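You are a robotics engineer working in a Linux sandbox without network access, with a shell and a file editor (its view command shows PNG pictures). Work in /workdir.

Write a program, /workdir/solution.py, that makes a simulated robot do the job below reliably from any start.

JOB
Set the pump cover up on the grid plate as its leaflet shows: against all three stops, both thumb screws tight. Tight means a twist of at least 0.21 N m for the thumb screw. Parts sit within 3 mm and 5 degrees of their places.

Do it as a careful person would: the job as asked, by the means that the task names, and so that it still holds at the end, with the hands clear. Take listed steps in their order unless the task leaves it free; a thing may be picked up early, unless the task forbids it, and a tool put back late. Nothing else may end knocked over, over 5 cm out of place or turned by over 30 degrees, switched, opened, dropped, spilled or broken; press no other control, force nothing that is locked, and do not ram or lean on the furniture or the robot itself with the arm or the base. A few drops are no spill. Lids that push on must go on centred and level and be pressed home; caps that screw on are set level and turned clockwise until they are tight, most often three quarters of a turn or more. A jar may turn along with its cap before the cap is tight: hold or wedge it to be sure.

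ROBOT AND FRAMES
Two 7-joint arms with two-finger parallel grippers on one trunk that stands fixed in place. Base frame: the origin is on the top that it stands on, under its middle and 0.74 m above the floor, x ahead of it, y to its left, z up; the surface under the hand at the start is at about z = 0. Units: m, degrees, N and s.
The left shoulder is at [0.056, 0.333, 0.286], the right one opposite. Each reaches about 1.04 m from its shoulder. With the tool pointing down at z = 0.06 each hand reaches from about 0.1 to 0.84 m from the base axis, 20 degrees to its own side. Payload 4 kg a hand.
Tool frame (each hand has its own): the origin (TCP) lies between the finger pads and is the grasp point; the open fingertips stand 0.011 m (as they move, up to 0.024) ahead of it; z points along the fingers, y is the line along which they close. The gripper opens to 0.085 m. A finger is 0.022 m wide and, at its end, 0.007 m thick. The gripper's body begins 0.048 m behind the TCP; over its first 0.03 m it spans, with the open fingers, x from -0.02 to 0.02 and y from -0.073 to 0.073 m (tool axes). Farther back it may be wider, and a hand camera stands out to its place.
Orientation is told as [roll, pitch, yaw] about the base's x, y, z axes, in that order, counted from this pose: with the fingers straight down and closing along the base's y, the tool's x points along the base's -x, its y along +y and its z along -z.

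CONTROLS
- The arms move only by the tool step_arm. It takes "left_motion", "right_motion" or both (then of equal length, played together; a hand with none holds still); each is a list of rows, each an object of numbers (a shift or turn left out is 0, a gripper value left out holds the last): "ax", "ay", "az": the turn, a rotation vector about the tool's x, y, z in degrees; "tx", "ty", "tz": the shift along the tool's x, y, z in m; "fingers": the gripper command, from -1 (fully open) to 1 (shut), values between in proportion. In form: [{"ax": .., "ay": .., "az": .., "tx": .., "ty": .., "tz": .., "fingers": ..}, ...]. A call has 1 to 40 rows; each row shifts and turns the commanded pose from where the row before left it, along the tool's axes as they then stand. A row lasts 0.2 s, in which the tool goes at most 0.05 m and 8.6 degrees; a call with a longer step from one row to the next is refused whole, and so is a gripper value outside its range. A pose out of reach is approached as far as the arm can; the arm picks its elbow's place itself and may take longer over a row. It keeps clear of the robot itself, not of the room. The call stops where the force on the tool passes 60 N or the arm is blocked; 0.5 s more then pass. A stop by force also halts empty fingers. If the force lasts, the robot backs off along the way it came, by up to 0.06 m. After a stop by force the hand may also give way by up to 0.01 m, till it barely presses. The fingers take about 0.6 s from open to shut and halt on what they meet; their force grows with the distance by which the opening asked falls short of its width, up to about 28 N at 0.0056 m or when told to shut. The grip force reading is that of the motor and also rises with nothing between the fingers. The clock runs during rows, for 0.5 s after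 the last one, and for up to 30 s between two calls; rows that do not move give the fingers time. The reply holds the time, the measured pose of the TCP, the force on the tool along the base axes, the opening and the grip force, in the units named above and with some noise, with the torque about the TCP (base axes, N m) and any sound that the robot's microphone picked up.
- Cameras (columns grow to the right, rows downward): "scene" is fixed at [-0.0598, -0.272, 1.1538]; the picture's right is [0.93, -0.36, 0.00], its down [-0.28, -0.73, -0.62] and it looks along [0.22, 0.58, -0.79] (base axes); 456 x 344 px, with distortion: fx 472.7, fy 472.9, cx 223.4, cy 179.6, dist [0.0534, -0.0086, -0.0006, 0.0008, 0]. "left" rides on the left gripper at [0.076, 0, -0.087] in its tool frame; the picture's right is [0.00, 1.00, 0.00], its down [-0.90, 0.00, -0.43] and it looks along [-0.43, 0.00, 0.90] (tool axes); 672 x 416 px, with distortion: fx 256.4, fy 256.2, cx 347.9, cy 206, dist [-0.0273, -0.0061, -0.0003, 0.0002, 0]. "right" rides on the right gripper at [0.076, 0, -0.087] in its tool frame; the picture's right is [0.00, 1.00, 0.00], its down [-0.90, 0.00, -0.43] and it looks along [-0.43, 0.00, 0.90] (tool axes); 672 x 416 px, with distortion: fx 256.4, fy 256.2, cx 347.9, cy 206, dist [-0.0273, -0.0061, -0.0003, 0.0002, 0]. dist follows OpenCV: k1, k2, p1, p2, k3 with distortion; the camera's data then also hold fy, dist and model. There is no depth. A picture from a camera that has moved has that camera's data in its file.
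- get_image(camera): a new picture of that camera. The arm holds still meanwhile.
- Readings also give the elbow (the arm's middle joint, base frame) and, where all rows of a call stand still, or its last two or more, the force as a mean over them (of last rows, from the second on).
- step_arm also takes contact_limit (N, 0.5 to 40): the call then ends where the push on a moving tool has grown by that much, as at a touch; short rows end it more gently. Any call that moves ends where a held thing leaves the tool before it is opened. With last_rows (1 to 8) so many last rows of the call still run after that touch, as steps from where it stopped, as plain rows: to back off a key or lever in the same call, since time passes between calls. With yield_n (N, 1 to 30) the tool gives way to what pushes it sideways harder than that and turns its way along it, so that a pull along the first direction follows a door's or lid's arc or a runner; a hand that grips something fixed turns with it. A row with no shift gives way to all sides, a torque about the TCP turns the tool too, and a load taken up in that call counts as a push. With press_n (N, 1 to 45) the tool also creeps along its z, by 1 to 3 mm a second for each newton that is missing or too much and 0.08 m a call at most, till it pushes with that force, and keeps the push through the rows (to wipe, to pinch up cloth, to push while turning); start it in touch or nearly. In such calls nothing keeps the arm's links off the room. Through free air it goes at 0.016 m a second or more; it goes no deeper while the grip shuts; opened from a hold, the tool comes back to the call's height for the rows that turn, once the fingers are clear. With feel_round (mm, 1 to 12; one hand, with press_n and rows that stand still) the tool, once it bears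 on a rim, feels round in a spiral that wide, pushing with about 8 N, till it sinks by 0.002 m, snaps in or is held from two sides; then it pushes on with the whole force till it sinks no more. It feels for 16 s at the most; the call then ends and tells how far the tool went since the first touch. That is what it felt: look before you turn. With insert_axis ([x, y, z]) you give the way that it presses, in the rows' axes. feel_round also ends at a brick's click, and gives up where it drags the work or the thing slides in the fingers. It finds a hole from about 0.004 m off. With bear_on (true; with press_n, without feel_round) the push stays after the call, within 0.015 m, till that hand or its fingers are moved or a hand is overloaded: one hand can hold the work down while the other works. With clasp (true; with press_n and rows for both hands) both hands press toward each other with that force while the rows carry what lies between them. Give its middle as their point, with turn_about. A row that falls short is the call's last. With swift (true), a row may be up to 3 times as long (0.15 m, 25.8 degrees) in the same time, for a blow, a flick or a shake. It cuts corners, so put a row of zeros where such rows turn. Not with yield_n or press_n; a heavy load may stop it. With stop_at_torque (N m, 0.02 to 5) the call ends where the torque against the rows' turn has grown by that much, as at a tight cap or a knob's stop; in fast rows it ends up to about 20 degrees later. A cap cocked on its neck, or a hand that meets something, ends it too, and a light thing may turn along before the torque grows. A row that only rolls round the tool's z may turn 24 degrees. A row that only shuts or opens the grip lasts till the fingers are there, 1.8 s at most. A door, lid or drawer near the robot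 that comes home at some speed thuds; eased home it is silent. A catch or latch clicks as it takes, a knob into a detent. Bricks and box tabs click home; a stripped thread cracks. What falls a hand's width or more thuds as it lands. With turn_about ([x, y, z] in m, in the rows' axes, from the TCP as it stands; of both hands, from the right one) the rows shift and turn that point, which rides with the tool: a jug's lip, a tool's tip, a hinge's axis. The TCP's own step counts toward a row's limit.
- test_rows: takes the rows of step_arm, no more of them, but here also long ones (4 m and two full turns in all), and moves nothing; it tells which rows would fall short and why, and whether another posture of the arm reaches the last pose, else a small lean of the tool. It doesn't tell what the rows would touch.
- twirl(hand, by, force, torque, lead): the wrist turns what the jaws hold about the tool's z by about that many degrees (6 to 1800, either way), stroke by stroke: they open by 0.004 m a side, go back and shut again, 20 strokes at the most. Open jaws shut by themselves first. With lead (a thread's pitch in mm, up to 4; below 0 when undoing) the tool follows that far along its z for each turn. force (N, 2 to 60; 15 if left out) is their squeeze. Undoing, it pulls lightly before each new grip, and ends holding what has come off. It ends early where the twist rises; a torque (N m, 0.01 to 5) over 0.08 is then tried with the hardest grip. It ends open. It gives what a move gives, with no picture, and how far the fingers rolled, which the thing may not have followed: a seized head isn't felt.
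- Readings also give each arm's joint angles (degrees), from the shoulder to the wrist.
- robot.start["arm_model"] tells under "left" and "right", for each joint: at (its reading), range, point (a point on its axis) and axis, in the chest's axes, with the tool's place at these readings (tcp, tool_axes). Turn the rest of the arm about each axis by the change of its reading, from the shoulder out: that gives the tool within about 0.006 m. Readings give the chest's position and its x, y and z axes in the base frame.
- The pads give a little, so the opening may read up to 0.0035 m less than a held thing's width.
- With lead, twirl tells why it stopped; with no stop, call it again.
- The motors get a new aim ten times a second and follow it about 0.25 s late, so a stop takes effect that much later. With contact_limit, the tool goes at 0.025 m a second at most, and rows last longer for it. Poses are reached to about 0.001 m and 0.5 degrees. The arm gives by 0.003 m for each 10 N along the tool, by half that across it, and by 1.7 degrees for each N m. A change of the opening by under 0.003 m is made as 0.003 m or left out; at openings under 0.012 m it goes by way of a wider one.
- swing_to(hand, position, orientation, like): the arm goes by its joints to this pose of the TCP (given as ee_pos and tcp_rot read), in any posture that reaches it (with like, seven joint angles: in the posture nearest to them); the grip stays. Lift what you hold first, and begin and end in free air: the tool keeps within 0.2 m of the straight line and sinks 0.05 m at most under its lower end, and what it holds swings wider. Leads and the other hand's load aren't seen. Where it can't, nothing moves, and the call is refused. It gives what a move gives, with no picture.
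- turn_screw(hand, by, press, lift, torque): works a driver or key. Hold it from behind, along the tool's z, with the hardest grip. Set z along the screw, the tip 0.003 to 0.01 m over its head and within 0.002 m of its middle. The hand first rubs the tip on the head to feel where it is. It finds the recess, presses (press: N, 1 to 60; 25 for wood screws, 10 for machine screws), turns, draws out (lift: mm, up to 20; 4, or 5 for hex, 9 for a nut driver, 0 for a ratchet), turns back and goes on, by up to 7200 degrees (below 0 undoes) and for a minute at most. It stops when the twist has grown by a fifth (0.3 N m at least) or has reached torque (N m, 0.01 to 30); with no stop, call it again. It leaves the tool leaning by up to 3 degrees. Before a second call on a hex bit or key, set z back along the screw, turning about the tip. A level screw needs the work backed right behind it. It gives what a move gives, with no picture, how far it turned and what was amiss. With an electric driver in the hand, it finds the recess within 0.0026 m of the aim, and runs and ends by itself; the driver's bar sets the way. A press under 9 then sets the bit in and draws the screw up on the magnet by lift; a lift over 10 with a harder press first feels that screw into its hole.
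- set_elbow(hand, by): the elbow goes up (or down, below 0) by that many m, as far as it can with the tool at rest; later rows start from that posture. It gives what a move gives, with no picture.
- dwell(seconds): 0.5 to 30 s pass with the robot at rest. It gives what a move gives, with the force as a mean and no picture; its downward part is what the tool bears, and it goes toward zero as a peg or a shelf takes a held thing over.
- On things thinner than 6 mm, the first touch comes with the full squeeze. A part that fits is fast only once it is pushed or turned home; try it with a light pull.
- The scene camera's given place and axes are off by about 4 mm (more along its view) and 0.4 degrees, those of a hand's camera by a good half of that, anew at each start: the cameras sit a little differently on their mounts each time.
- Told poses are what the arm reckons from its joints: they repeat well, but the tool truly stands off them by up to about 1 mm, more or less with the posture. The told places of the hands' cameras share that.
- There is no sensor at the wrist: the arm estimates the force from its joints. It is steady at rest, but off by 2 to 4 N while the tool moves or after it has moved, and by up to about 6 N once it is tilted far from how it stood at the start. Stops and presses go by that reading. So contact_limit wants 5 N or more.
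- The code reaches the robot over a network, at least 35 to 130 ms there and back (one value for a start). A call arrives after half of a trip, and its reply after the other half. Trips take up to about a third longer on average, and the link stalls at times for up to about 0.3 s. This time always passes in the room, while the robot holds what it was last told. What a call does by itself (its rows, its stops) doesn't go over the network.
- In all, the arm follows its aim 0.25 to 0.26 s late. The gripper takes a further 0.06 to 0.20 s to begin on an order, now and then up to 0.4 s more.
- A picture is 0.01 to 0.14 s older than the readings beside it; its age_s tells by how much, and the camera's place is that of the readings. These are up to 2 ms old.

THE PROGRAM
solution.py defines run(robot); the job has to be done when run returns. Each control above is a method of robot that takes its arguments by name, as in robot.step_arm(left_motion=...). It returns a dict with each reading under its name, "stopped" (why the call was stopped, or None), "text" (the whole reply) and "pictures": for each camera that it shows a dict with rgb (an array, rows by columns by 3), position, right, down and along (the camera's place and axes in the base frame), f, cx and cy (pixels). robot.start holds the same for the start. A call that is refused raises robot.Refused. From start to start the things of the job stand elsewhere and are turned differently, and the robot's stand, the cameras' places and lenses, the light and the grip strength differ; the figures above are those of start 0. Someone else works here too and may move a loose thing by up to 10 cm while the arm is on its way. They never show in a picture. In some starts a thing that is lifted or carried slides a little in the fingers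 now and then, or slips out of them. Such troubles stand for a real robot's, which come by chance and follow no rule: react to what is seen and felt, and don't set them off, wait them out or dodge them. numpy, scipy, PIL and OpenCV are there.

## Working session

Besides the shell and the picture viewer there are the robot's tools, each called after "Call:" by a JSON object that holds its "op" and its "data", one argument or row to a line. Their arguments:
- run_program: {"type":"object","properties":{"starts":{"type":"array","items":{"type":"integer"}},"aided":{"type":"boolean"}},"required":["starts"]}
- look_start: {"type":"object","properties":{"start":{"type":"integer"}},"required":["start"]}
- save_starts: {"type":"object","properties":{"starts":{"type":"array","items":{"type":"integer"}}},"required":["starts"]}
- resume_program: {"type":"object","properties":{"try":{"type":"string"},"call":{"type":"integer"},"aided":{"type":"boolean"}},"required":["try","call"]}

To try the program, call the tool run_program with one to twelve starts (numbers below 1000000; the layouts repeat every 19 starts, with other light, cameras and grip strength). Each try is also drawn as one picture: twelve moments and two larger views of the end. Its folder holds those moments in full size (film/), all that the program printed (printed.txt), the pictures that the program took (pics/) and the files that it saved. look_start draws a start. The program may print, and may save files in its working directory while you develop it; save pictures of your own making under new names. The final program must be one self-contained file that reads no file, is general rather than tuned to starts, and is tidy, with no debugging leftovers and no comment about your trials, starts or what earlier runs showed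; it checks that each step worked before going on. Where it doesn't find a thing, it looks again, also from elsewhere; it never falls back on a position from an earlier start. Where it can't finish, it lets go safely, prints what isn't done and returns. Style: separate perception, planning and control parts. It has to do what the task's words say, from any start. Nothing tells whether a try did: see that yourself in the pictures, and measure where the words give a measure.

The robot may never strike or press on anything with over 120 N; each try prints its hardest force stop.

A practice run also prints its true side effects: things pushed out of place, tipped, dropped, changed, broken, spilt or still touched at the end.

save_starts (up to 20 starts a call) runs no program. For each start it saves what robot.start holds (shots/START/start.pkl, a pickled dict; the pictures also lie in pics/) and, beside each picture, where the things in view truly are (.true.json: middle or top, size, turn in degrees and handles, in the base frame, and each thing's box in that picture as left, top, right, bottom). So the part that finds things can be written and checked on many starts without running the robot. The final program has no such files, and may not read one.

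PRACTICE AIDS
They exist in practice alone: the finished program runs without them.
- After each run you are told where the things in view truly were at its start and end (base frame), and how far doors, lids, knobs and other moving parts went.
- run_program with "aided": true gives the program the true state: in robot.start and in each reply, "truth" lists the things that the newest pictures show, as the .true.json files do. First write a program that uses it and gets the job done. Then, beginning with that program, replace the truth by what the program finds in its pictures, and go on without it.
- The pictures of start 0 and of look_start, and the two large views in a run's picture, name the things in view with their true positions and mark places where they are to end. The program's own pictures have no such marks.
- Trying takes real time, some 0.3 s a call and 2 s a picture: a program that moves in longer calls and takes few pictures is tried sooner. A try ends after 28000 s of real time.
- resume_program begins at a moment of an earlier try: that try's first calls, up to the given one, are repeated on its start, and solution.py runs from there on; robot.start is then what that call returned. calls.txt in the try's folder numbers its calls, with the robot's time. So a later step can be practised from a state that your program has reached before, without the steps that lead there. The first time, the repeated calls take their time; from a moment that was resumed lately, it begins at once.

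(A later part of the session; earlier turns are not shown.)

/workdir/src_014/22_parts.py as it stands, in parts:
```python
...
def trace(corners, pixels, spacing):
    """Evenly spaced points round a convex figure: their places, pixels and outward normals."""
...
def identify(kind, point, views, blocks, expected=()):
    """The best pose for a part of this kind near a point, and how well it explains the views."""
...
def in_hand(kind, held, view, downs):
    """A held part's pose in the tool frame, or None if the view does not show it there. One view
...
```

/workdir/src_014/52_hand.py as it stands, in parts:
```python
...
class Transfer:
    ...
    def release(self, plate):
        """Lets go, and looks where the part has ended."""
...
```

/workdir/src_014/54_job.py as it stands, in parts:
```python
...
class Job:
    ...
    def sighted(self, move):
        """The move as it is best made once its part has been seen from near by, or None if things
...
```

Call:
{"op": "resume_program", "data": {
  "try": "013_start5",
  "call": 440,
  "aided": true
}}

```text
start 5: the program crashed; ended at 971 s after 0 calls; force stops 0; side effects: none; picture: runs/015_start5/film.png
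truly, at the start (base frame, m): blue rest middle [0.488, 0.201, 0.017], turned 10.0 degrees; blue rest middle [0.334, 0.409, 0.017], turned 58.0 degrees; blue rest middle [0.206, 0.236, 0.017], turned 6.0 degrees; red stop middle [0.111, 0.142, 0.026], turned 127.0 degrees; red stop middle [0.219, 0.376, 0.026], turned 155.0 degrees; red stop middle [0.364, 0.211, 0.026], turned 157.0 degrees; cast pump cover middle [0.473, 0.064, 0.017], turned -88.0 degrees; green heel post middle [0.484, -0.133, 0.026], turned -51.0 degrees; target tower middle [0.402, -0.255, 0.041], turned -115.0 degrees; clamp strap middle [0.446, 0.248, 0.006], turned -82.0 degrees; green heel post middle [0.162, -0.25, 0.026], turned 175.0 degrees; target tower middle [0.47, -0.049, 0.041], turned -19.0 degrees; clamp strap middle [0.156, 0.081, 0.006], turned -147.0 degrees; thumb screw middle [0.298, -0.066, 0.01], turned 130.0 degrees; thumb screw middle [0.146, -0.147, 0.01], turned -167.0 degrees; rest and stop holder middle [0.323, 0.29, 0.01], turned -90.0 degrees
truly, at the end (base frame, m): blue rest middle [0.343, 0.1, 0.019], turned -4.0 degrees; blue rest middle [0.313, 0.04, 0.02], turned 56.0 degrees; blue rest middle [0.283, 0.1, 0.019], turned -9.0 degrees; red stop middle [0.343, 0.131, 0.029], turned 113.0 degrees; red stop middle [0.373, 0.04, 0.029], turned 140.0 degrees; red stop middle [0.373, 0.1, 0.029], turned 148.0 degrees; cast pump cover middle [0.318, 0.071, 0.053], turned -90.0 degrees; green heel post middle [0.313, 0.16, 0.029], turned -6.0 degrees; target tower middle [0.402, -0.255, 0.041], turned -115.0 degrees; clamp strap middle [0.314, 0.006, 0.05], turned -91.0 degrees; green heel post middle [0.313, -0.02, 0.029], turned -169.0 degrees; target tower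 middle [0.47, -0.049, 0.041], turned -19.0 degrees; clamp strap middle [0.313, 0.134, 0.05], turned 90.0 degrees; thumb screw middle [0.313, 0.13, 0.045], turned -139.0 degrees; thumb screw middle [0.313, 0.01, 0.047], turned 72.0 degrees; rest and stop holder middle [0.323, 0.29, 0.01], turned -90.0 degrees
The pump cover is not set up: 'function' object has no attribute 'threaded'.
Traceback (most recent call last):
  File "solution.py", line 2732, in run
    job.work()
    ~~~~~~~~^^
  File "solution.py", line 2712, in work
    self.advance()
    ~~~~~~~~~~~~^^
  File "solution.py", line 2780, in advance
    def advance(s): dev.checkpoint(s,G,str(s.bench.first_gap())); adv(s)
                                           ~~~~~~~~~~~~~~~~~^^
  File "solution.py", line 1107, in first_gap
    return next((seat for seat in LEAFLET if not self.part_in(seat)), None)
  File "solution.py", line 1107, in <genexpr>
    return next((seat for seat in LEAFLET if not self.part_in(seat)), None)
                                                 ~~~~~~~~~~~~^^^^^^
  File "solution.py", line 2798, in part_in
    if seat is LEAFLET[10] and SCREW_SEATS[1] in Job.threaded and not part_in.done: return None
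                                                 ^^^^^^^^^^^^
AttributeError: 'function' object has no attribute 'threaded'

During handling of the above exception, another exception occurred:

Traceback (most recent call last):
  File "solution.py", line 2805, in run
    whole(robot,'013_start5/440')
    ~~~~~^^^^^^^^^^^^^^^^^^^^^^^^
  File "solution.py", line 2791, in whole
    _run(robot)
    ~~~~^^^^^^^
  File "solution.py", line 2737, in run
    job.report()
    ~~~~~~~~~~^^
  File "solution.py", line 2721, in report
    empty = [str(seat) for seat in LEAFLET if not self.bench.part_in(seat)]
                                                  ~~~~~~~~~~~~~~~~~~^^^^^^
  File "solution.py", line 2798, in part_in
    if seat is LEAFLET[10] and SCREW_SEATS[1] in Job.threaded and not part_in.done: return None
                                                 ^^^^^^^^^^^^
AttributeError: 'function' object has no attribute 'threaded'
```

```bash
cd /workdir; cat > tr.sh <<'EOF'
#!/bin/bash
# brief trace: only the unusual lines
grep -v '^  #' runs/$1/trace.txt | grep -vE 'TEXT|^\[identify.*\] (0\.[7-9]|1\.)[0-9]* T[0-9]* d\[-?[01]\.[0-9], -?[01]\.[0-9], -?[012]\.|^\[in_hand.*\] d\[-?0\.[0-9], -?0\.[0-9], -?[01]\.|^\[release.*d\[-?[01]\.[0-9], -?[01]\.|^\[calib|^\[sighted.*cost [0-5]\.' | sed -E 's/rest\[[^ ]* //g; s/ at hole//' | cut -c1-${2:-200}
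EOF
chmod +x tr.sh; ./tr.sh 014_start11 420; ./tr.sh 014_start12 420
```

```text
[take_stock 25.0s] 23 views, 2 holders; rest [-312, 26, 7] T0; rest [-304, -194, 7] T0; rest [-59, -136, 8] T0; stop [-301, -13, -8] T90; stop [-102, -189, 17] T0; stop [-150, -37, 17] T0;  post [159, 113, 13] T0;  post [208, 133, 12] T0; cover [-7, 155, -8] T0; strap [-211, 155, -10] T0; strap [-119, 180, -10] T0; screw [157, -21, -1] T80; screw [249, 10, 49] T0; tower [208, -110, 44] T0; tower [127, -49, 45] T0 mis
== CK 65 rest (-1, 1)
[towards 4.0s] r rest (-0.059,-0.136) T0 -> (-1, 1) w20 lean -0/0 gap 8.0/8.0 cost 1.5
[identify 0.3s] 0.59 T18 d[0.9, 1.4, -0.6] r[17.3, -6.5, 0.8]
[in_hand 0.0s] d[1.3, -0.0, 0.1] r[0.0, 0.1, -0.0] like 0.97 agree 0.99
[still_there 0.0s] rest d[3.1, 1.7, 0.3] r[-0.1, -0.0, 0.2] like 0.46 agree 0.51
[release 0.1s] ended d[-2.8, -1.9, 0.3] r[-1.0, 0.9, -0.1]
== CK 96 rest (-1, -1)
[towards 3.5s] l rest (-0.312,0.026) T0 -> (-1, -1) w20 lean -15/-15 gap 8.0/8.0 cost 3.4
== CK 120 rest (1, 0)
[towards 6.3s] NONE
[take_stock 22.7s] 13 views, 2 holders; rest [-303, -193, 7] T0; stop [-300, -13, -8] T90; stop [-150, -37, 17] T0; stop [-101, -189, 17] T0;  post [159, 113, 11] T0;  post [208, 132, 12] T0; cover [-7, 154, -8] T0; strap [-118, 179, -10] T0; strap [-211, 156, -10] T0; screw [157, -21, -1] T80; screw [248, 10, 49] T0; tower [127, -49, 44] T0; tower [208, -110, 44] T0 missing []
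== CK 155 rest (1, 0)
[towards 6.3s] NONE
[take_stock 18.3s] 14 views, 2 holders; rest [-303, -194, 7] T0; stop [-300, -13, -8] T90; stop [-101, -189, 16] T0; stop [-150, -37, 17] T0;  post [159, 113, 13] T0;  post [208, 132, 12] T0; cover [-6, 155, -8] T0; strap [-118, 179, -10] T0; strap [-211, 155, -10] T0; screw [158, -21, -1] T80; screw [248, 10, 50] T0; tower [128, -49, 45] T0; tower [208, -110, 45] T0 missing []
== CK 192 rest (1, 0)
[towards 7.1s] NONE
[take_stock 19.2s] 13 views, 2 holders; rest [-303, -194, 7] T0; stop [-301, -13, -8] T90; stop [-101, -189, 17] T0; stop [-150, -37, 16] T0;  post [159, 113, 12] T0;  post [208, 132, 12] T0; cover [-7, 154, -8] T0; strap [-212, 155, -10] T0; strap [-118, 179, -10] T0; screw [158, -21, -1] T80; screw [248, 10, 49] T0; tower [208, -110, 45] T0; tower [127, -49, 45] T0 missing []
== CK 241 rest (1, 0)
[towards 6.1s] NONE
[take_stock 27.5s] 13 views, 2 holders; rest [-303, -193, 8] T0; stop [-301, -13, -8] T90; stop [-150, -37, 17] T0; stop [-102, -189, 16] T0;  post [159, 113, 12] T0;  post [208, 132, 12] T0; cover [-7, 155, -8] T0; strap [-212, 156, -10] T0; strap [-118, 179, -10] T0; screw [157, -20, -1] T80; screw [248, 10, 50] T0; tower [127, -49, 44] T0; tower [208, -110, 44] T0 missing []
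== CK 280 rest (1, 0)
[towards 10.4s] NONE
[take_stock 28.3s] 15 views, 2 holders; rest [-303, -194, 8] T0; stop [-301, -13, -8] T90; stop [-150, -37, 16] T0; stop [-102, -189, 16] T0;  post [159, 113, 12] T0;  post [208, 132, 12] T0; cover [-9, 158, -8] T0; strap [-118, 180, -10] T0; strap [-211, 156, -10] T0; screw [157, -21, -1] T80; screw [248, 10, 49] T0; tower [127, -49, 44] T0; tower [208, -110, 44] T0 missing []
== CK 332 rest (1, 0)
PRINT The pump cover is not set up: no way was found to bring the rest (1, 0) into place.
PRINT Not in place: rest (1, 0), stop at hole (-2, 1), stop at hole (-1, 2), stop at hole (1, 2), heel post at hole (-3, 0), heel post at hole (3, 0), cover at hole (0, 0), strap at hole (-2, 0), strap at hole (2, 0), thumb screw at hole (-2, 0), thumb screw at hole (2, 0), tower at hole (-3, 2), tower at hole (3, 2).
PRINT Not tight: thumb screw (-2, 0), thumb screw at hole (2, 0).
[take_stock 26.6s] 19 views, 2 holders; rest [-333, 145, 7] T0; rest [-161, -30, -6] T180; rest [-234, -181, 6] T0; stop [-155, 57, 16] T0; stop [-326, -7, 15] T0; stop [-272, -221, 15] T0;  post [-70, -115, 12] T0;  post [239, 193, 12] T0; cover [-78, 143, -8] T0; strap [77, -123, -10] T0; strap [137, 125, -10] T0; screw [142, 15, -1] T99; screw [282, -34, 49] T0; tower [84, 191, 44] T0; tower [195, -130, -3] T84 mi
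== CK 43 rest (-1, 1)
[towards 2.2s] l rest (-0.234,-0.181) T0 -> (-1, 1) w20 lean 0/0 gap 8.0/8.0 cost 2.5
[identify 0.2s] 0.54 T0 d[0.7, -0.1, 0.4] r[-0.0, -0.0, -10.0]
[in_hand 0.1s] d[-0.0, -0.0, 6.5] r[-0.0, -0.0, 0.0] like 0.95 agree 0.99
== CK 67 rest (-1, -1)
[towards 1.3s] l rest (-0.333,0.145) T0 -> (-1, -1) w20 lean -15/-15 gap 8.0/8.0 cost 3.3
== CK 91 rest (1, 0)
[towards 3.9s] NONE
[take_stock 12.1s] 12 views, 2 holders; rest [-162, -30, -6] T180; stop [-156, 56, 17] T0; stop [-326, -7, 16] T0; stop [-272, -220, 16] T0;  post [239, 193, 10] T0;  post [-70, -115, 11] T0; cover [-79, 143, -8] T0; strap [136, 126, -10] T0; strap [77, -122, -10] T0; screw [143, 16, -1] T99; screw [282, -34, 48] T0; tower [194, -130, -2] T84; tower [84, 192, 43] T0 missing []
== CK 122 rest (1, 0)
[towards 2.5s] NONE
[take_stock 16.8s] 12 views, 2 holders; stop [-156, 56, 16] T0; stop [-326, -7, 16] T0; stop [-272, -221, 16] T0;  post [-70, -115, 12] T0;  post [239, 193, 12] T0; cover [-78, 143, -8] T0; strap [136, 125, -10] T0; strap [77, -122, -10] T0; screw [143, 15, -1] T100; screw [282, -34, 49] T0; tower [194, -130, -3] T84; tower [84, 191, 43] T0 missing ['rest']
== CK 158 rest (1, 0)
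[towards 0.0s] NONE
[take_stock 13.2s] 12 views, 2 holders; rest [-161, -30, -1] T180; stop [-156, 57, 16] T0; stop [-326, -7, 16] T0; stop [-272, -220, 15] T0;  post [-70, -115, 12] T0;  post [239, 193, 12] T0; cover [-79, 143, -8] T0; strap [136, 125, -10] T0; strap [77, -122, -10] T0; screw [281, -34, 49] T0; screw [142, 15, -1] T102; tower [194, -129, -2] T84; tower [84, 191, 44] T0 missing []
== CK 187 rest (1, 0)
[towards 7.7s] l rest (-0.161,-0.030) T180 -> bench w20 lean 45/-45 gap 2.0/8.0 cost 12.5
[identify 0.3s] 0.31 T180 d[-0.1, -0.3, 12.1] r[0.0, 0.0, -8.1]
[search_near 0.3s] stop [-156, 57, 16] T0; stop [-326, -7, 16] T0; stop [-272, -220, 15] T0;  post [-70, -115, 12] T0;  post [239, 193, 12] T0; cover [-79, 143, -8] T0; strap [136, 125, -10] T0; strap [77, -122, -10] T0; screw [281, -34, 49] T0; screw [142, 15, -1] T102; tower [194, -129, -2] T84; tower [84, 191, 44] T0 missing ['rest']
[take_stock 19.7s] 12 views, 2 holders; rest [-162, -31, -6] T180; stop [-156, 56, 15] T0; stop [-272, -221, 16] T0; stop [-326, -7, 16] T0;  post [-70, -116, 11] T0;  post [239, 193, 11] T0; cover [-78, 143, -8] T0; strap [77, -123, -10] T0; strap [137, 125, -10] T0; screw [142, 15, -1] T100; screw [282, -34, 48] T0; tower [84, 191, 44] T0; tower [194, -130, -2] T84 missing []
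[sighted 27.6s] NONE
== CK 232 rest (1, 0)
[towards 2.7s] NONE
[take_stock 17.6s] 12 views, 2 holders; rest [-162, -30, -6] T180; stop [-155, 56, 16] T0; stop [-326, -7, 16] T0; stop [-272, -221, 15] T0;  post [-70, -116, 11] T0;  post [239, 193, 12] T0; cover [-79, 143, -8] T0; strap [136, 125, -10] T0; strap [77, -123, -10] T0; screw [142, 15, -1] T99; screw [281, -34, 48] T0; tower [84, 191, 44] T0; tower [194, -130, -2] T84 missing []
== CK 272 rest (1, 0)
[towards 2.9s] NONE
[take_stock 26.6s] 12 views, 2 holders; rest [-162, -31, -6] T180; stop [-156, 56, 16] T0; stop [-326, -7, 16] T0; stop [-272, -221, 15] T0;  post [-70, -115, 13] T0;  post [239, 193, 11] T0; cover [-79, 142, -8] T0; strap [77, -123, -10] T0; strap [136, 125, -10] T0; screw [281, -34, 49] T0; screw [142, 15, -1] T101; tower [85, 191, 43] T0; tower [194, -130, -3] T84 missing []
== CK 300 rest (1, 0)
PRINT The pump cover is not set up: no way was found to bring the rest (1, 0) into place.
PRINT Not in place: rest (1, 0), stop at hole (-2, 1), stop at hole (-1, 2), stop at hole (1, 2), heel post at hole (-3, 0), heel post at hole (3, 0), cover at hole (0, 0), strap at hole (-2, 0), strap at hole (2, 0), thumb screw at hole (-2, 0), thumb screw at hole (2, 0), tower at hole (-3, 2), tower at hole (3, 2).
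PRINT Not tight: thumb screw (-2, 0), thumb screw at hole (2, 0).
```

```bash
cd /workdir && cat > tr.sh <<'EOF'
#!/bin/bash
# brief trace: only the unusual lines
grep -v '^  #' runs/$1/trace.txt | grep -vE 'TEXT|^\[identify.*\] (0\.[7-9]|1\.)[0-9]* T[0-9]* d\[-?[01]\.[0-9], -?[01]\.[0-9], -?[012]\.|^\[in_hand.*\] d\[-?0\.[0-9], -?0\.[0-9], -?[01]\.|^\[release.*d\[-?[01]\.[0-9], -?[01]\.|^\[calib|^\[sighted.*cost [0-5]\.|PRINT Not|^\[bearing' | sed -E 's/rest\[[^ ]* //g; s/ at hole//; s/ T0;/;/g; s/, /,/g; s/^\[towards [0-9.]*s\]/ >/' | awk -v w=${2:-200} '/^== CK/{ck=$3; next} /^\[take_stock/{n++; if(n>1){sub(/holders;.*missing/,"holders missing")} else {print; next}} /^ >/{printf "%s", ck} {print substr($0,1,w)}'
EOF
for s in 8 9 10; do echo "=== $s"; ./tr.sh 014_start$s 170; done
```

```text
=== 8
[take_stock 25.2s] 21 views,2 holders; rest [-135,-214,7]; rest [-247,-112,7]; rest [-37,-205,8]; stop [-148,-51,-8] T90; stop [-143,122,17]; stop [-328,75,16];  post [172,-90,11];  post [-34,-109,11]; cover [-40,175,-8]; strap [-218,164,-10]; strap [88,166,-10]; screw [133,73,-2] T80; screw [292,-19,-2] T80; tower [276,140,44]; tower [105,197,-1] T97 missing []
50 > r rest (-0.135,-0.214) T0 -> (-1,1) w20 lean 0/0 gap 8.0/8.0 cost 2.0
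[identify 0.3s] 0.66 T0 d[-0.1,0.1,0.3] r[0.0,0.0,20.1]
74 > r rest (-0.037,-0.205) T0 -> (-1,-1) w20 lean 0/0 gap 8.0/8.0 cost 1.4
96 > r rest (-0.247,-0.112) T0 -> (1,0) w20 lean -0/0 gap 8.0/8.0 cost 2.4
120 > r stop (-0.143,0.122) T0 -> (-2,1) w16 lean 0/0 gap 8.0/8.0 cost 1.4
[identify 0.2s] 0.61 T0 d[0.3,0.4,-0.3] r[0.0,-0.0,6.5]
143 > l stop (-0.328,0.075) T0 -> (-1,2) w16 lean -15/-15 gap 8.0/7.2 cost 3.1
168 > r stop (-0.148,-0.051) T90 -> bench w16 lean -0/0 gap 8.0/8.0 cost 4.9
196 > r stop (-0.130,-0.160) T90 -> (1,2) w16 lean -30/60 gap 8.0/8.0 cost 5.1
PRINT Setback: the fingers do not hold the stop.
[search_near 0.4s]  post [172,-90,11];  post [-34,-109,11]; cover [-40,175,-8]; strap [-218,164,-10]; strap [88,166,-10]; screw [133,73,-2] T80; screw [292,-19,-2] T80; t
[inspect 2.9s] stop[0.1,-0.0,-0.1]0.2 stop[-0.0,-0.1,-0.0]0.2
225 > r stop (-0.044,-0.141) T90 -> (1,2) w16 lean -30/60 gap 2.5/8.0 cost 7.6
[sighted 2.7s] r stop (-0.044,-0.140) T90 -> (1,2) w16 lean -30/60 gap 2.3/8.0 cost 7.7
[in_hand 0.0s] d[-1.0,-0.0,-0.2] r[-0.0,0.1,-0.0] like 0.16 agree 0.31
251 > l heel post (0.172,-0.090) T0 -> (-3,0) w18 lean -0/0 gap 8.0/8.0 cost 2.0
275 > r heel post (-0.034,-0.109) T0 -> (3,0) w18 lean 0/0 gap 8.0/8.0 cost 1.3
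299 > r cover (-0.040,0.175) T0 -> (0,0) w34 lean 0/0 gap 8.0/8.0 cost 1.9
331 > r strap (0.088,0.166) T0 -> (-2,0) w20 lean -0/0 gap 8.0/4.0 cost 2.6
356 > l strap (-0.218,0.164) T0 -> (2,0) w20 lean -0/0 gap 8.0/8.0 cost 2.8
PRINT Setback: there is no clear way for the left arm.
[search_near 1.1s] screw [133,73,-2] T80; screw [292,-19,-2] T80; tower [276,140,44]; tower [105,197,-1] T97; strap [-218,163,-10] T0 missing []
394 > l strap (-0.218,0.163) T0 -> (2,0) w20 lean -0/0 gap 8.0/8.0 cost 2.8
417 > r thumb screw (0.133,0.073) T80 -> (-2,0) w28 lean -24/60 gap 4.7/8.0 cost 6.1
[sighted 3.7s] r thumb screw (0.133,0.073) T80 -> (-2,0) w28 lean -24/60 gap 4.7/8.0 cost 6.0
442 > NONE
[take_stock 21.5s] 12 views,2 holders missing []
470 > NONE
NOTE 519 ['time: 1062.8\nleft_ee_pos: [-0.3138,-0.0212,0.6626]\nleft_tcp_rot: [44.0,61.1,103.9]\nleft_ft_force: [-0.6,-5.4,-0.3]\nleft_moment: [0.35,-0.01,-0.39]\nleft_op
NOTE 520 ['time: 1069.2\nleft_ee_pos: [-0.1154,0.1896,0.2136]\nleft_tcp_rot: [-4.8,26.8,-155.8]\nleft_ft_force: [0.5,2.2,2.4]\nleft_moment: [-0.16,0.1,0.05]\nleft_opening
[take_stock 21.1s] 12 views,2 holders missing []
521 > NONE
[take_stock 11.3s] 13 views,2 holders missing []
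559 > NONE
[take_stock 18.6s] 13 views,2 holders missing []
599 > NONE
[take_stock 21.7s] 11 views,2 holders missing []
PRINT The pump cover is not set up: no way was found to bring the thumb screw (2,0) into place.
=== 9
[take_stock 25.5s] 19 views,2 holders; rest [-311,-31,-6] T90; rest [-267,183,7]; rest [-7,-122,6]; stop [-264,25,23]; stop [-148,-78,16]; stop [-133,67,16];  post [-133,93,-7] T90;  post [94,150,12]; cover [-13,162,-8]; strap [262,142,-10]; strap [-184,171,-10]; screw [149,-32,-2] T80; screw [302,20,-2] T80; tower [73,-118,44]; tower [208,-88,44] T0 missing []
48 > l rest (-0.267,0.183) T0 -> (-1,1) w20 lean -0/0 gap 8.0/8.0 cost 2.3
[identify 0.2s] 0.67 T0 d[-0.3,-0.1,0.0] r[0.0,0.0,0.5]
71 > l rest (-0.007,-0.122) T0 -> (-1,-1) w20 lean -30/-30 gap 8.0/8.0 cost 3.4
[in_hand 0.0s] d[-1.0,0.2,-0.1] r[-0.0,0.0,0.0] like 0.48 agree 0.73
94 > l rest (-0.311,-0.031) T90 -> bench w20 lean -15/-15 gap 8.0/8.0 cost 5.2
[still_there 0.0s] rest d[-0.1,0.3,-0.4] r[-0.0,-0.1,0.1] like 0.36 agree 0.71
120 > l rest (-0.210,-0.240) T90 -> (1,0) w20 lean -30/60 gap 8.0/8.0 cost 5.1
148 > l stop (-0.264,0.025) T0 -> (-2,1) w16 lean 0/0 gap 8.0/8.0 cost 2.0
172 > l stop (-0.133,0.067) T0 -> (-1,2) w16 lean -0/0 gap 8.0/8.0 cost 1.9
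[identify 0.2s] 0.57 T0 d[-0.1,-0.0,0.1] r[-0.0,0.0,13.7]
193 > l stop (-0.148,-0.078) T0 -> (1,2) w16 lean -0/0 gap 8.0/8.0 cost 2.3
[identify 0.2s] 0.56 T0 d[0.0,0.1,0.6] r[-0.0,-0.0,-5.2]
214 > l heel post (0.094,0.150) T0 -> (-3,0) w18 lean 0/0 gap 8.0/8.0 cost 2.0
236 > l heel post (-0.133,0.093) T90 -> bench w18 lean -15/-15 gap 8.0/8.0 cost 7.3
[still_there 0.0s] heel post NONE
PRINT Setback: a heel post did not stay where it was put.
[search_near 0.6s] cover [-13,162,-8]; strap [262,142,-10]; strap [-184,171,-10]; screw [149,-32,-2] T80; screw [302,20,-2] T80; tower [73,-118,44]; tower [208,-88,44];  
269 > l heel post (-0.158,-0.231) T90 -> (3,0) w18 lean 60/-30 gap 8.0/8.0 cost 4.7
295 > NONE
[take_stock 13.0s] 12 views,2 holders missing ['thumb screw']
324 > NONE
[take_stock 20.0s] 11 views,2 holders missing []
351 > NONE
[take_stock 23.3s] 12 views,2 holders missing []
387 > NONE
[take_stock 24.2s] 12 views,2 holders missing ['thumb screw']
424 > NONE
[take_stock 27.1s] 11 views,2 holders missing []
PRINT The pump cover is not set up: no way was found to bring the cover (0,0) into place.
=== 10
[take_stock 25.4s] 22 views,2 holders; rest [-294,83,7]; rest [-163,-240,6]; rest [-247,129,7]; stop [-249,-47,23]; stop [-137,119,17]; stop [-125,-133,16];  post [133,72,13];  post [42,-131,12]; cover [7,140,-7]; strap [79,-214,-10]; strap [-330,-43,-10]; screw [163,-36,-1] T80; screw [277,-38,22] T54; tower [-86,154,44]; tower [171,132,43] T0 missing []
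63 > l rest (-0.247,0.129) T0 -> (-1,1) w20 lean 0/0 gap 8.0/8.0 cost 1.7
[identify 0.3s] 0.65 T0 d[1.0,1.4,0.4] r[0.0,-0.0,14.9]
PRINT Setback: the fingers do not hold the rest.
[search_near 0.4s] rest [-294,83,7]; rest [-163,-240,6]; stop [-249,-47,23]; stop [-137,119,17]; stop [-125,-133,16];  post [133,72,13];  post [42,-131,12]; cover [7,140,
85 > l rest (-0.294,0.083) T0 -> (-1,1) w20 lean 0/0 gap 8.0/8.0 cost 2.1
[identify 0.3s] 0.69 T0 d[0.6,0.7,0.8] r[0.0,0.0,-9.8]
106 > r rest (-0.163,-0.240) T0 -> (-1,-1) w20 lean -30/-30 gap 8.0/8.0 cost 3.2
132 > l rest (-0.270,0.058) T90 -> (1,0) w20 lean -30/60 gap 4.5/7.8 cost 6.8
[sighted 2.1s] l rest (-0.269,0.057) T90 -> (1,0) w20 lean -30/60 gap 4.5/8.0 cost 6.5
159 > r stop (-0.125,-0.133) T0 -> (-2,1) w16 lean -0/0 gap 8.0/8.0 cost 1.4
[identify 0.2s] 0.64 T0 d[-0.5,0.5,0.9] r[0.0,-0.0,28.8]
183 > r stop (-0.249,-0.047) T0 -> (-1,2) w16 lean 0/0 gap 8.0/6.7 cost 1.7
204 > l stop (-0.137,0.119) T0 -> (1,2) w16 lean -0/0 gap 8.0/8.0 cost 1.4
[identify 0.2s] 0.49 T0 d[0.9,1.3,-0.3] r[-0.0,0.0,14.9]
[search_near 0.4s]  post [133,72,13];  post [42,-131,12]; cover [7,140,-7]; strap [79,-214,-10]; strap [-330,-43,-10]; screw [163,-36,-1] T80; screw [277,-38,22] T54; tow
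[sighted 2.4s] NONE
220 > l stop (-0.138,0.121) T0 -> (1,2) w16 lean -0/0 gap 8.0/8.0 cost 1.5
[identify 0.2s] 0.46 T0 d[-0.3,-0.2,-0.0] r[0.0,-0.0,19.0]
[search_near 0.3s]  post [133,72,13];  post [42,-131,12]; cover [7,140,-7]; strap [79,-214,-10]; strap [-330,-43,-10]; screw [163,-36,-1] T80; screw [277,-38,22] T54; tow
[sighted 2.2s] NONE
235 > l stop (-0.138,0.120) T0 -> (1,2) w16 lean 0/0 gap 8.0/8.0 cost 1.5
[identify 0.2s] 0.59 T0 d[-0.4,1.0,-0.7] r[-0.0,0.0,-99.6]
256 > r heel post (0.133,0.072) T0 -> (-3,0) w18 lean -0/0 gap 8.0/8.0 cost 1.5
280 > r heel post (0.042,-0.131) T0 -> (3,0) w18 lean -0/0 gap 8.0/8.0 cost 1.2
[identify 0.3s] 0.64 T0 d[-0.4,-0.3,0.5] r[0.0,-0.0,-68.6]
303 > r cover (0.007,0.140) T0 -> (0,0) w34 lean -0/0 gap 8.0/8.0 cost 1.6
333 > NONE
[take_stock 13.4s] 14 views,2 holders missing []
368 > NONE
[take_stock 22.0s] 13 views,2 holders missing []
402 > NONE
[take_stock 24.5s] 14 views,2 holders missing ['thumb screw']
452 > NONE
[take_stock 24.4s] 14 views,2 holders missing []
494 > NONE
[take_stock 13.3s] 15 views,2 holders missing ['thumb screw']
PRINT The pump cover is not set up: no way was found to bring the strap (-2,0) into place.
```

```bash
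cd /workdir && for s in 13 14; do echo "=== $s"; ./tr.sh 014_start$s 190; done; grep -h "60 N" runs/014_start8/trace.txt | cut -c1-300
```

```text
=== 13
[take_stock 23.8s] 21 views,2 holders; rest [-111,-91,7]; rest [-192,167,7]; rest [-153,-218,7]; stop [-324,20,16]; stop [-120,-175,16]; stop [-134,171,17];  post [130,145,11];  post [281,-48,11]; cover [-22,157,-8]; strap [207,170,-10]; strap [-274,179,-10]; screw [246,17,49]; screw [130,36,-2] T80; tower [-15,-108,44]; tower [159,-143,44] T0 missing []
60 > r rest (-0.192,0.167) T0 -> (-1,1) w20 lean 0/0 gap 8.0/8.0 cost 1.7
[identify 0.2s] 0.62 T0 d[0.2,-0.1,0.1] r[-0.0,0.0,-37.8]
83 > r rest (-0.111,-0.091) T0 -> (-1,-1) w20 lean 0/0 gap 8.0/8.0 cost 1.6
105 > r rest (-0.153,-0.218) T0 -> (1,0) w20 lean -15/-15 gap 8.0/8.0 cost 2.9
130 > r stop (-0.134,0.171) T0 -> (-2,1) w16 lean 0/0 gap 8.0/8.0 cost 1.4
[identify 0.2s] 0.60 T0 d[0.3,0.0,-0.1] r[0.0,-0.0,-3.5]
152 > r stop (-0.120,-0.175) T0 -> (-1,2) w16 lean -15/-15 gap 8.0/7.5 cost 2.2
173 > r stop (-0.324,0.020) T0 -> (1,2) w16 lean -15/-15 gap 8.0/8.0 cost 2.3
PRINT Setback: a stop was not lifted.
[search_near 0.4s]  post [130,145,11];  post [281,-48,11]; cover [-22,157,-8]; strap [207,170,-10]; strap [-274,179,-10]; screw [246,17,49]; screw [130,36,-2] T80; tower [-15,-108,44]; tower
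197 > r stop (-0.354,0.002) T90 -> bench w16 lean -30/-30 gap 7.5/5.8 cost 8.4
[sighted 1.8s] r stop (-0.354,0.002) T90 -> bench w16 lean -30/-30 gap 7.5/5.8 cost 6.2
[in_hand 0.1s] NONE
[still_there 0.0s] stop d[0.4,-4.4,-0.3] r[-0.0,-0.1,0.7] like 0.19 agree 0.70
[release 0.1s] ended d[0.1,-3.7,-0.1] r[-0.0,0.1,0.5]
223 > r stop (-0.096,-0.190) T90 -> (1,2) w16 lean -30/60 gap 8.0/2.5 cost 7.5
[sighted 2.6s] r stop (-0.096,-0.189) T90 -> (1,2) w16 lean -30/60 gap 8.0/2.5 cost 7.4
253 > r heel post (0.130,0.145) T0 -> (-3,0) w18 lean 0/0 gap 8.0/8.0 cost 1.5
276 > l heel post (0.281,-0.048) T0 -> (3,0) w18 lean -0/0 gap 8.0/8.0 cost 2.0
301 > r cover (-0.022,0.157) T0 -> (0,0) w34 lean 0/0 gap 8.0/8.0 cost 1.6
332 > r strap (0.207,0.170) T0 -> (-2,0) w20 lean -0/0 gap 8.0/4.5 cost 3.0
353 > l strap (-0.274,0.179) T0 -> (2,0) w20 lean 0/0 gap 8.0/8.0 cost 2.6
PRINT Setback: the left hand was stopped: stopped in row 3 (left hand): the held thing left the tool; the commanded pose is now the measured one.
[search_near 0.9s] screw [246,17,49]; screw [130,36,-2] T80; tower [-15,-108,44]; tower [159,-143,44]; strap [-145,154,-10] T0 missing []
376 > r strap (-0.145,0.154) T0 -> (2,0) w20 lean 0/0 gap 8.0/8.0 cost 2.3
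[identify 0.4s] 0.51 T0 d[0.5,0.0,-0.0] r[-0.0,-0.0,-0.2]
[in_hand 0.4s] d[-9.5,0.3,2.8] r[0.0,-11.5,-0.1] like 0.59 agree 0.59
[still_there 0.0s] strap d[-0.2,0.7,0.2] r[-0.0,-0.0,-0.5] like 0.61 agree 0.57
[release 0.1s] ended d[-4.4,-0.9,0.2] r[1.0,0.1,0.9]
404 > r strap (0.065,-0.004) T1 -> (2,0) w20 lean -1/0 gap 6.5/8.0 cost 2.4
[identify 0.4s] 0.74 T11 d[1.3,-4.2,6.1] r[8.1,-14.3,-178.4]
427 > l thumb screw (0.246,0.017) T0 -> (-2,0) w28 lean -0/0 gap 8.0/8.0 cost 2.3
[in_hand 0.1s] d[-0.1,0.0,3.0] r[0.0,0.0,-0.0] like 0.32 agree 0.50
451 > l thumb screw (0.130,0.036) T80 -> (2,0) w28 lean 24/-60 gap 2.0/8.0 cost 8.0
[sighted 3.3s] l thumb screw (0.130,0.036) T80 -> (2,0) w28 lean 24/-60 gap 2.5/8.0 cost 7.1
[still_there 0.1s] thumb screw d[-3.8,-2.3,-2.9] r[0.1,-0.1,0.3] like 0.47 agree 0.61
[still_there 0.1s] strap d[-6.1,-0.8,0.4] r[0.5,0.3,10.0] like 0.56 agree 0.60
[search_near 0.2s] screw [64,-5,57]; tower [-15,-108,44]; tower [159,-143,44]; strap [64,-6,34] T1 missing []
[inspect 6.1s] stop[-1.5,-0.3,0.3]3.0 stop[-0.1,0.4,0.1]0.6 stop[-0.2,0.5,0.0]0.5 post[-0.6,-0.2,0.1]0.3 post[-0.2,-0.0,0.3]0.4 cover[-2.3,0.4,0.0]0.6 strap[-0.2,-0.5,-0.5]0.6 screw[-0.2,0.2
489 > l thumb screw (0.064,-0.005) T0 -> (3,-2) w28 lean -0/0 gap 8.0/8.0 cost 1.7
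[identify 0.5s] 0.60 T0 d[0.4,1.2,-5.6] r[0.4,-0.1,-1.2]
[in_hand 0.1s] d[-1.4,0.0,-0.5] r[-0.0,-0.0,-0.0] like 0.68 agree 0.53
[in_hand 0.1s] d[-0.0,0.1,-2.4] r[-0.0,0.0,0.0] like 0.18 agree 0.50
[still_there 0.0s] thumb screw NONE
PRINT Setback: a thumb screw did not stay where it was put.
[still_there 0.0s] heel post NONE
[search_near 2.9s] tower [-15,-108,44]; tower [159,-143,44]; strap [64,-6,34] T1; screw [81,-59,13] T80 missing []
[inspect 6.3s] stop[-1.7,-0.1,0.6]3.4 stop[-0.4,0.1,-0.3]0.6 stop[-0.0,0.1,-0.7]0.8 post[-0.6,-0.2,0.1]0.3 post[0.2,0.4,0.0]0.0 cover[-2.4,0.4,-0.1]0.3 strap[-0.8,-0.9,-0.7]1.1 screw[-0.2,-0
521 > r strap (0.064,-0.006) T1 -> (2,0) w20 lean 1/0 gap 8.0/8.0 cost 2.4
[review 0.1s] GONE [('strap',[0.207,0.006,0.05])]
[search_near 0.4s] tower [-15,-108,44]; tower [159,-143,44]; screw [81,-59,13] T80 missing ['strap']
[take_stock 19.5s] 12 views,2 holders missing ['strap']
[sighted 33.9s] NONE
571 > NONE
NOTE 612 ['time: 1257.5\nleft_ee_pos: [-0.2547,-0.031,0.589]\nleft_tcp_rot: [98.4,40.0,-122.8]\nleft_ft_force: [0.9,-1.0,3.4]\nleft_moment: [0.29,0.29,0.11]\nleft_opening: 0.0851\nleft_grip_
[take_stock 18.3s] 11 views,2 holders missing ['strap']
612 > NONE
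NOTE 613 ['time: 1279.8\nleft_ee_pos: [-0.16,0.129,0.9351]\nleft_tcp_rot: [130.2,7.5,-74.8]\nleft_ft_force: [0.6,-1.4,4.9]\nleft_moment: [-0.22,0.28,0.28]\nleft_opening: 0.0851\nleft_grip_fo
[take_stock 19.9s] 13 views,2 holders missing ['strap']
653 > NONE
[take_stock 21.8s] 14 views,2 holders missing ['strap']
700 > NONE
[take_stock 16.5s] 14 views,2 holders missing ['strap']
PRINT The pump cover is not set up: no way was found to bring the strap (2,0) into place.
=== 14
[take_stock 25.1s] 23 views,2 holders; rest [-143,96,7]; rest [-262,128,7]; rest [-140,-162,7]; stop [-210,142,16]; stop [-142,-242,16]; stop [-312,-3,16];  post [123,-10,17];  post [292,-119,12]; cover [28,143,-8]; strap [136,182,-10]; strap [-78,144,-10]; screw [281,42,-1] T80; screw [173,33,49]; tower [207,-247,-2] T84; tower [46,-148,44] T0 missing []
60 > l rest (-0.262,0.128) T0 -> (-1,1) w20 lean -0/0 gap 8.0/8.0 cost 1.7
83 > r rest (-0.140,-0.162) T0 -> (-1,-1) w20 lean -0/0 gap 8.0/8.0 cost 1.6
PRINT Setback: the right hand did not get there.
100 > r rest (-0.140,-0.162) T0 -> (-1,-1) w20 lean -0/0 gap 8.0/8.0 cost 2.0
PRINT Setback: the right hand did not get there.
108 > r rest (-0.140,-0.162) T0 -> (-1,-1) w20 lean -0/0 gap 8.0/8.0 cost 2.1
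PRINT Setback: the right hand did not get there.
116 > r rest (-0.143,0.096) T0 -> (-1,-1) w20 lean 0/0 gap 8.0/8.0 cost 1.8
[identify 0.2s] 0.69 T0 d[-0.2,-0.0,1.1] r[0.0,-0.0,6.4]
137 > r rest (-0.140,-0.162) T0 -> (1,0) w20 lean -15/-15 gap 8.0/8.0 cost 2.3
159 > l stop (-0.210,0.142) T0 -> (-2,1) w16 lean 0/0 gap 8.0/8.0 cost 1.5
182 > r stop (-0.142,-0.242) T0 -> (-1,2) w16 lean -15/-15 gap 8.0/6.2 cost 2.6
207 > r stop (-0.312,-0.003) T0 -> (1,2) w16 lean -15/-15 gap 8.0/6.0 cost 2.8
231 > l heel post (0.292,-0.119) T0 -> (-3,0) w18 lean 0/0 gap 8.0/8.0 cost 2.1
255 > l heel post (0.123,-0.010) T0 -> (3,0) w18 lean -0/0 gap 8.0/8.0 cost 1.3
279 > r cover (0.028,0.143) T0 -> (0,0) w34 lean 0/0 gap 8.0/8.0 cost 1.9
[identify 0.5s] 0.94 T0 d[-0.2,-10.0,-0.0] r[-0.0,-0.0,179.9]
PRINT Setback: a cover was not lifted.
[search_near 2.6s] strap [136,182,-10]; strap [-78,144,-10]; screw [281,42,-1] T80; screw [173,33,49]; tower [207,-247,-2] T84; tower [46,-148,44]; cover [35,145,-8] T0 missing []
[inspect 4.8s] stop[0.2,0.2,0.3]0.2 stop[-0.0,0.0,0.5]0.0 stop[-0.4,-0.1,0.3]0.0 post[0.3,0.3,0.5]0.2 post[-0.4,-0.1,1.1]0.1
308 > l cover (0.035,0.145) T0 -> (0,0) w34 lean 0/0 gap 8.0/8.0 cost 2.2
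344 > r strap (-0.078,0.144) T0 -> (-2,0) w20 lean -0/0 gap 8.0/4.0 cost 2.5
370 > r strap (0.136,0.182) T0 -> (2,0) w20 lean -0/0 gap 8.0/4.5 cost 2.5
391 > r thumb screw (0.173,0.033) T0 -> (-2,0) w28 lean -0/0 gap 8.0/8.0 cost 1.3
412 > r thumb screw (0.281,0.042) T80 -> (2,0) w28 lean -24/60 gap 4.5/8.0 cost 5.6
[search_near 0.2s] tower [207,-247,-2] T84; tower [46,-148,44] T0 missing []
[inspect 4.5s] stop[-1.3,0.4,-0.5]0.7 stop[-0.2,0.7,-0.1]0.5 stop[-0.3,0.8,0.1]0.5 post[0.3,0.3,0.5]0.2 post[-0.4,-0.1,1.1]0.1 cover[-1.2,0.5,-0.3]0.4 strap[-0.6,0.2,0.2]1.1 strap[0.7,0.8,0.
[search_near 0.3s] tower [207,-247,-2] T84; tower [46,-148,44] T0 missing []
[inspect 4.8s] stop[-0.6,-0.1,0.1]0.8 stop[-0.2,0.3,0.4]0.3 stop[-0.5,0.6,0.4]0.9 post[0.3,0.3,0.5]0.2 post[-0.4,-0.1,1.1]0.1 cover[-1.0,0.3,-0.1]0.5 strap[-0.1,0.1,0.4]1.3 strap[0.2,0.7,0.0
[search_near 0.2s] tower [207,-247,-2] T84; tower [46,-148,44] T0 missing []
[inspect 4.0s] stop[-1.0,-0.0,-0.2]1.0 stop[-0.2,0.4,0.3]0.1 stop[-0.4,0.3,0.3]0.1 post[0.3,0.3,0.5]0.2 post[-0.4,-0.1,1.1]0.1 cover[-1.1,0.3,-0.3]0.5 strap[-0.1,-0.0,0.5]1.9 strap[0.0,0.6,0
532 > r tower (0.046,-0.148) T0 -> (-3,2) w26 lean -0/0 gap 8.0/8.0 cost 1.4
[still_there 0.1s] tower d[-0.1,-0.4,0.1] r[-0.1,-0.2,-0.2] like 0.75 agree 0.26
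554 > r tower (0.207,-0.247) T84 -> (3,2) w26 lean 41/-60 gap 8.0/8.0 cost 7.2
[sighted 2.7s] r tower (0.207,-0.247) T84 -> (3,2) w26 lean 35/-60 gap 8.0/8.0 cost 6.4
[search_near 0.2s]  missing []
[inspect 4.6s] stop[-0.5,0.2,-0.7]1.4 stop[-0.4,-0.4,0.3]2.0 stop[-0.4,-0.4,0.3]2.3 post[0.3,0.3,0.5]0.2 post[-0.4,-0.1,1.1]0.1 cover[-1.0,0.4,-0.3]0.5 strap[-0.2,0.1,0.1]2.0 strap[-0.5,0.1,
PRINT The pump cover is set up.
  #590 swing l t1248     -> [-217.2, 432.3, 671.4] [45.6, -64.9, 16.9] F[-1.0, 1.0, 3.0] o38.6 STOP stopped (left hand): the force on the tool passed its limit at 60 N (the readings are from after the stop); the commanded pose is now the measured one
```

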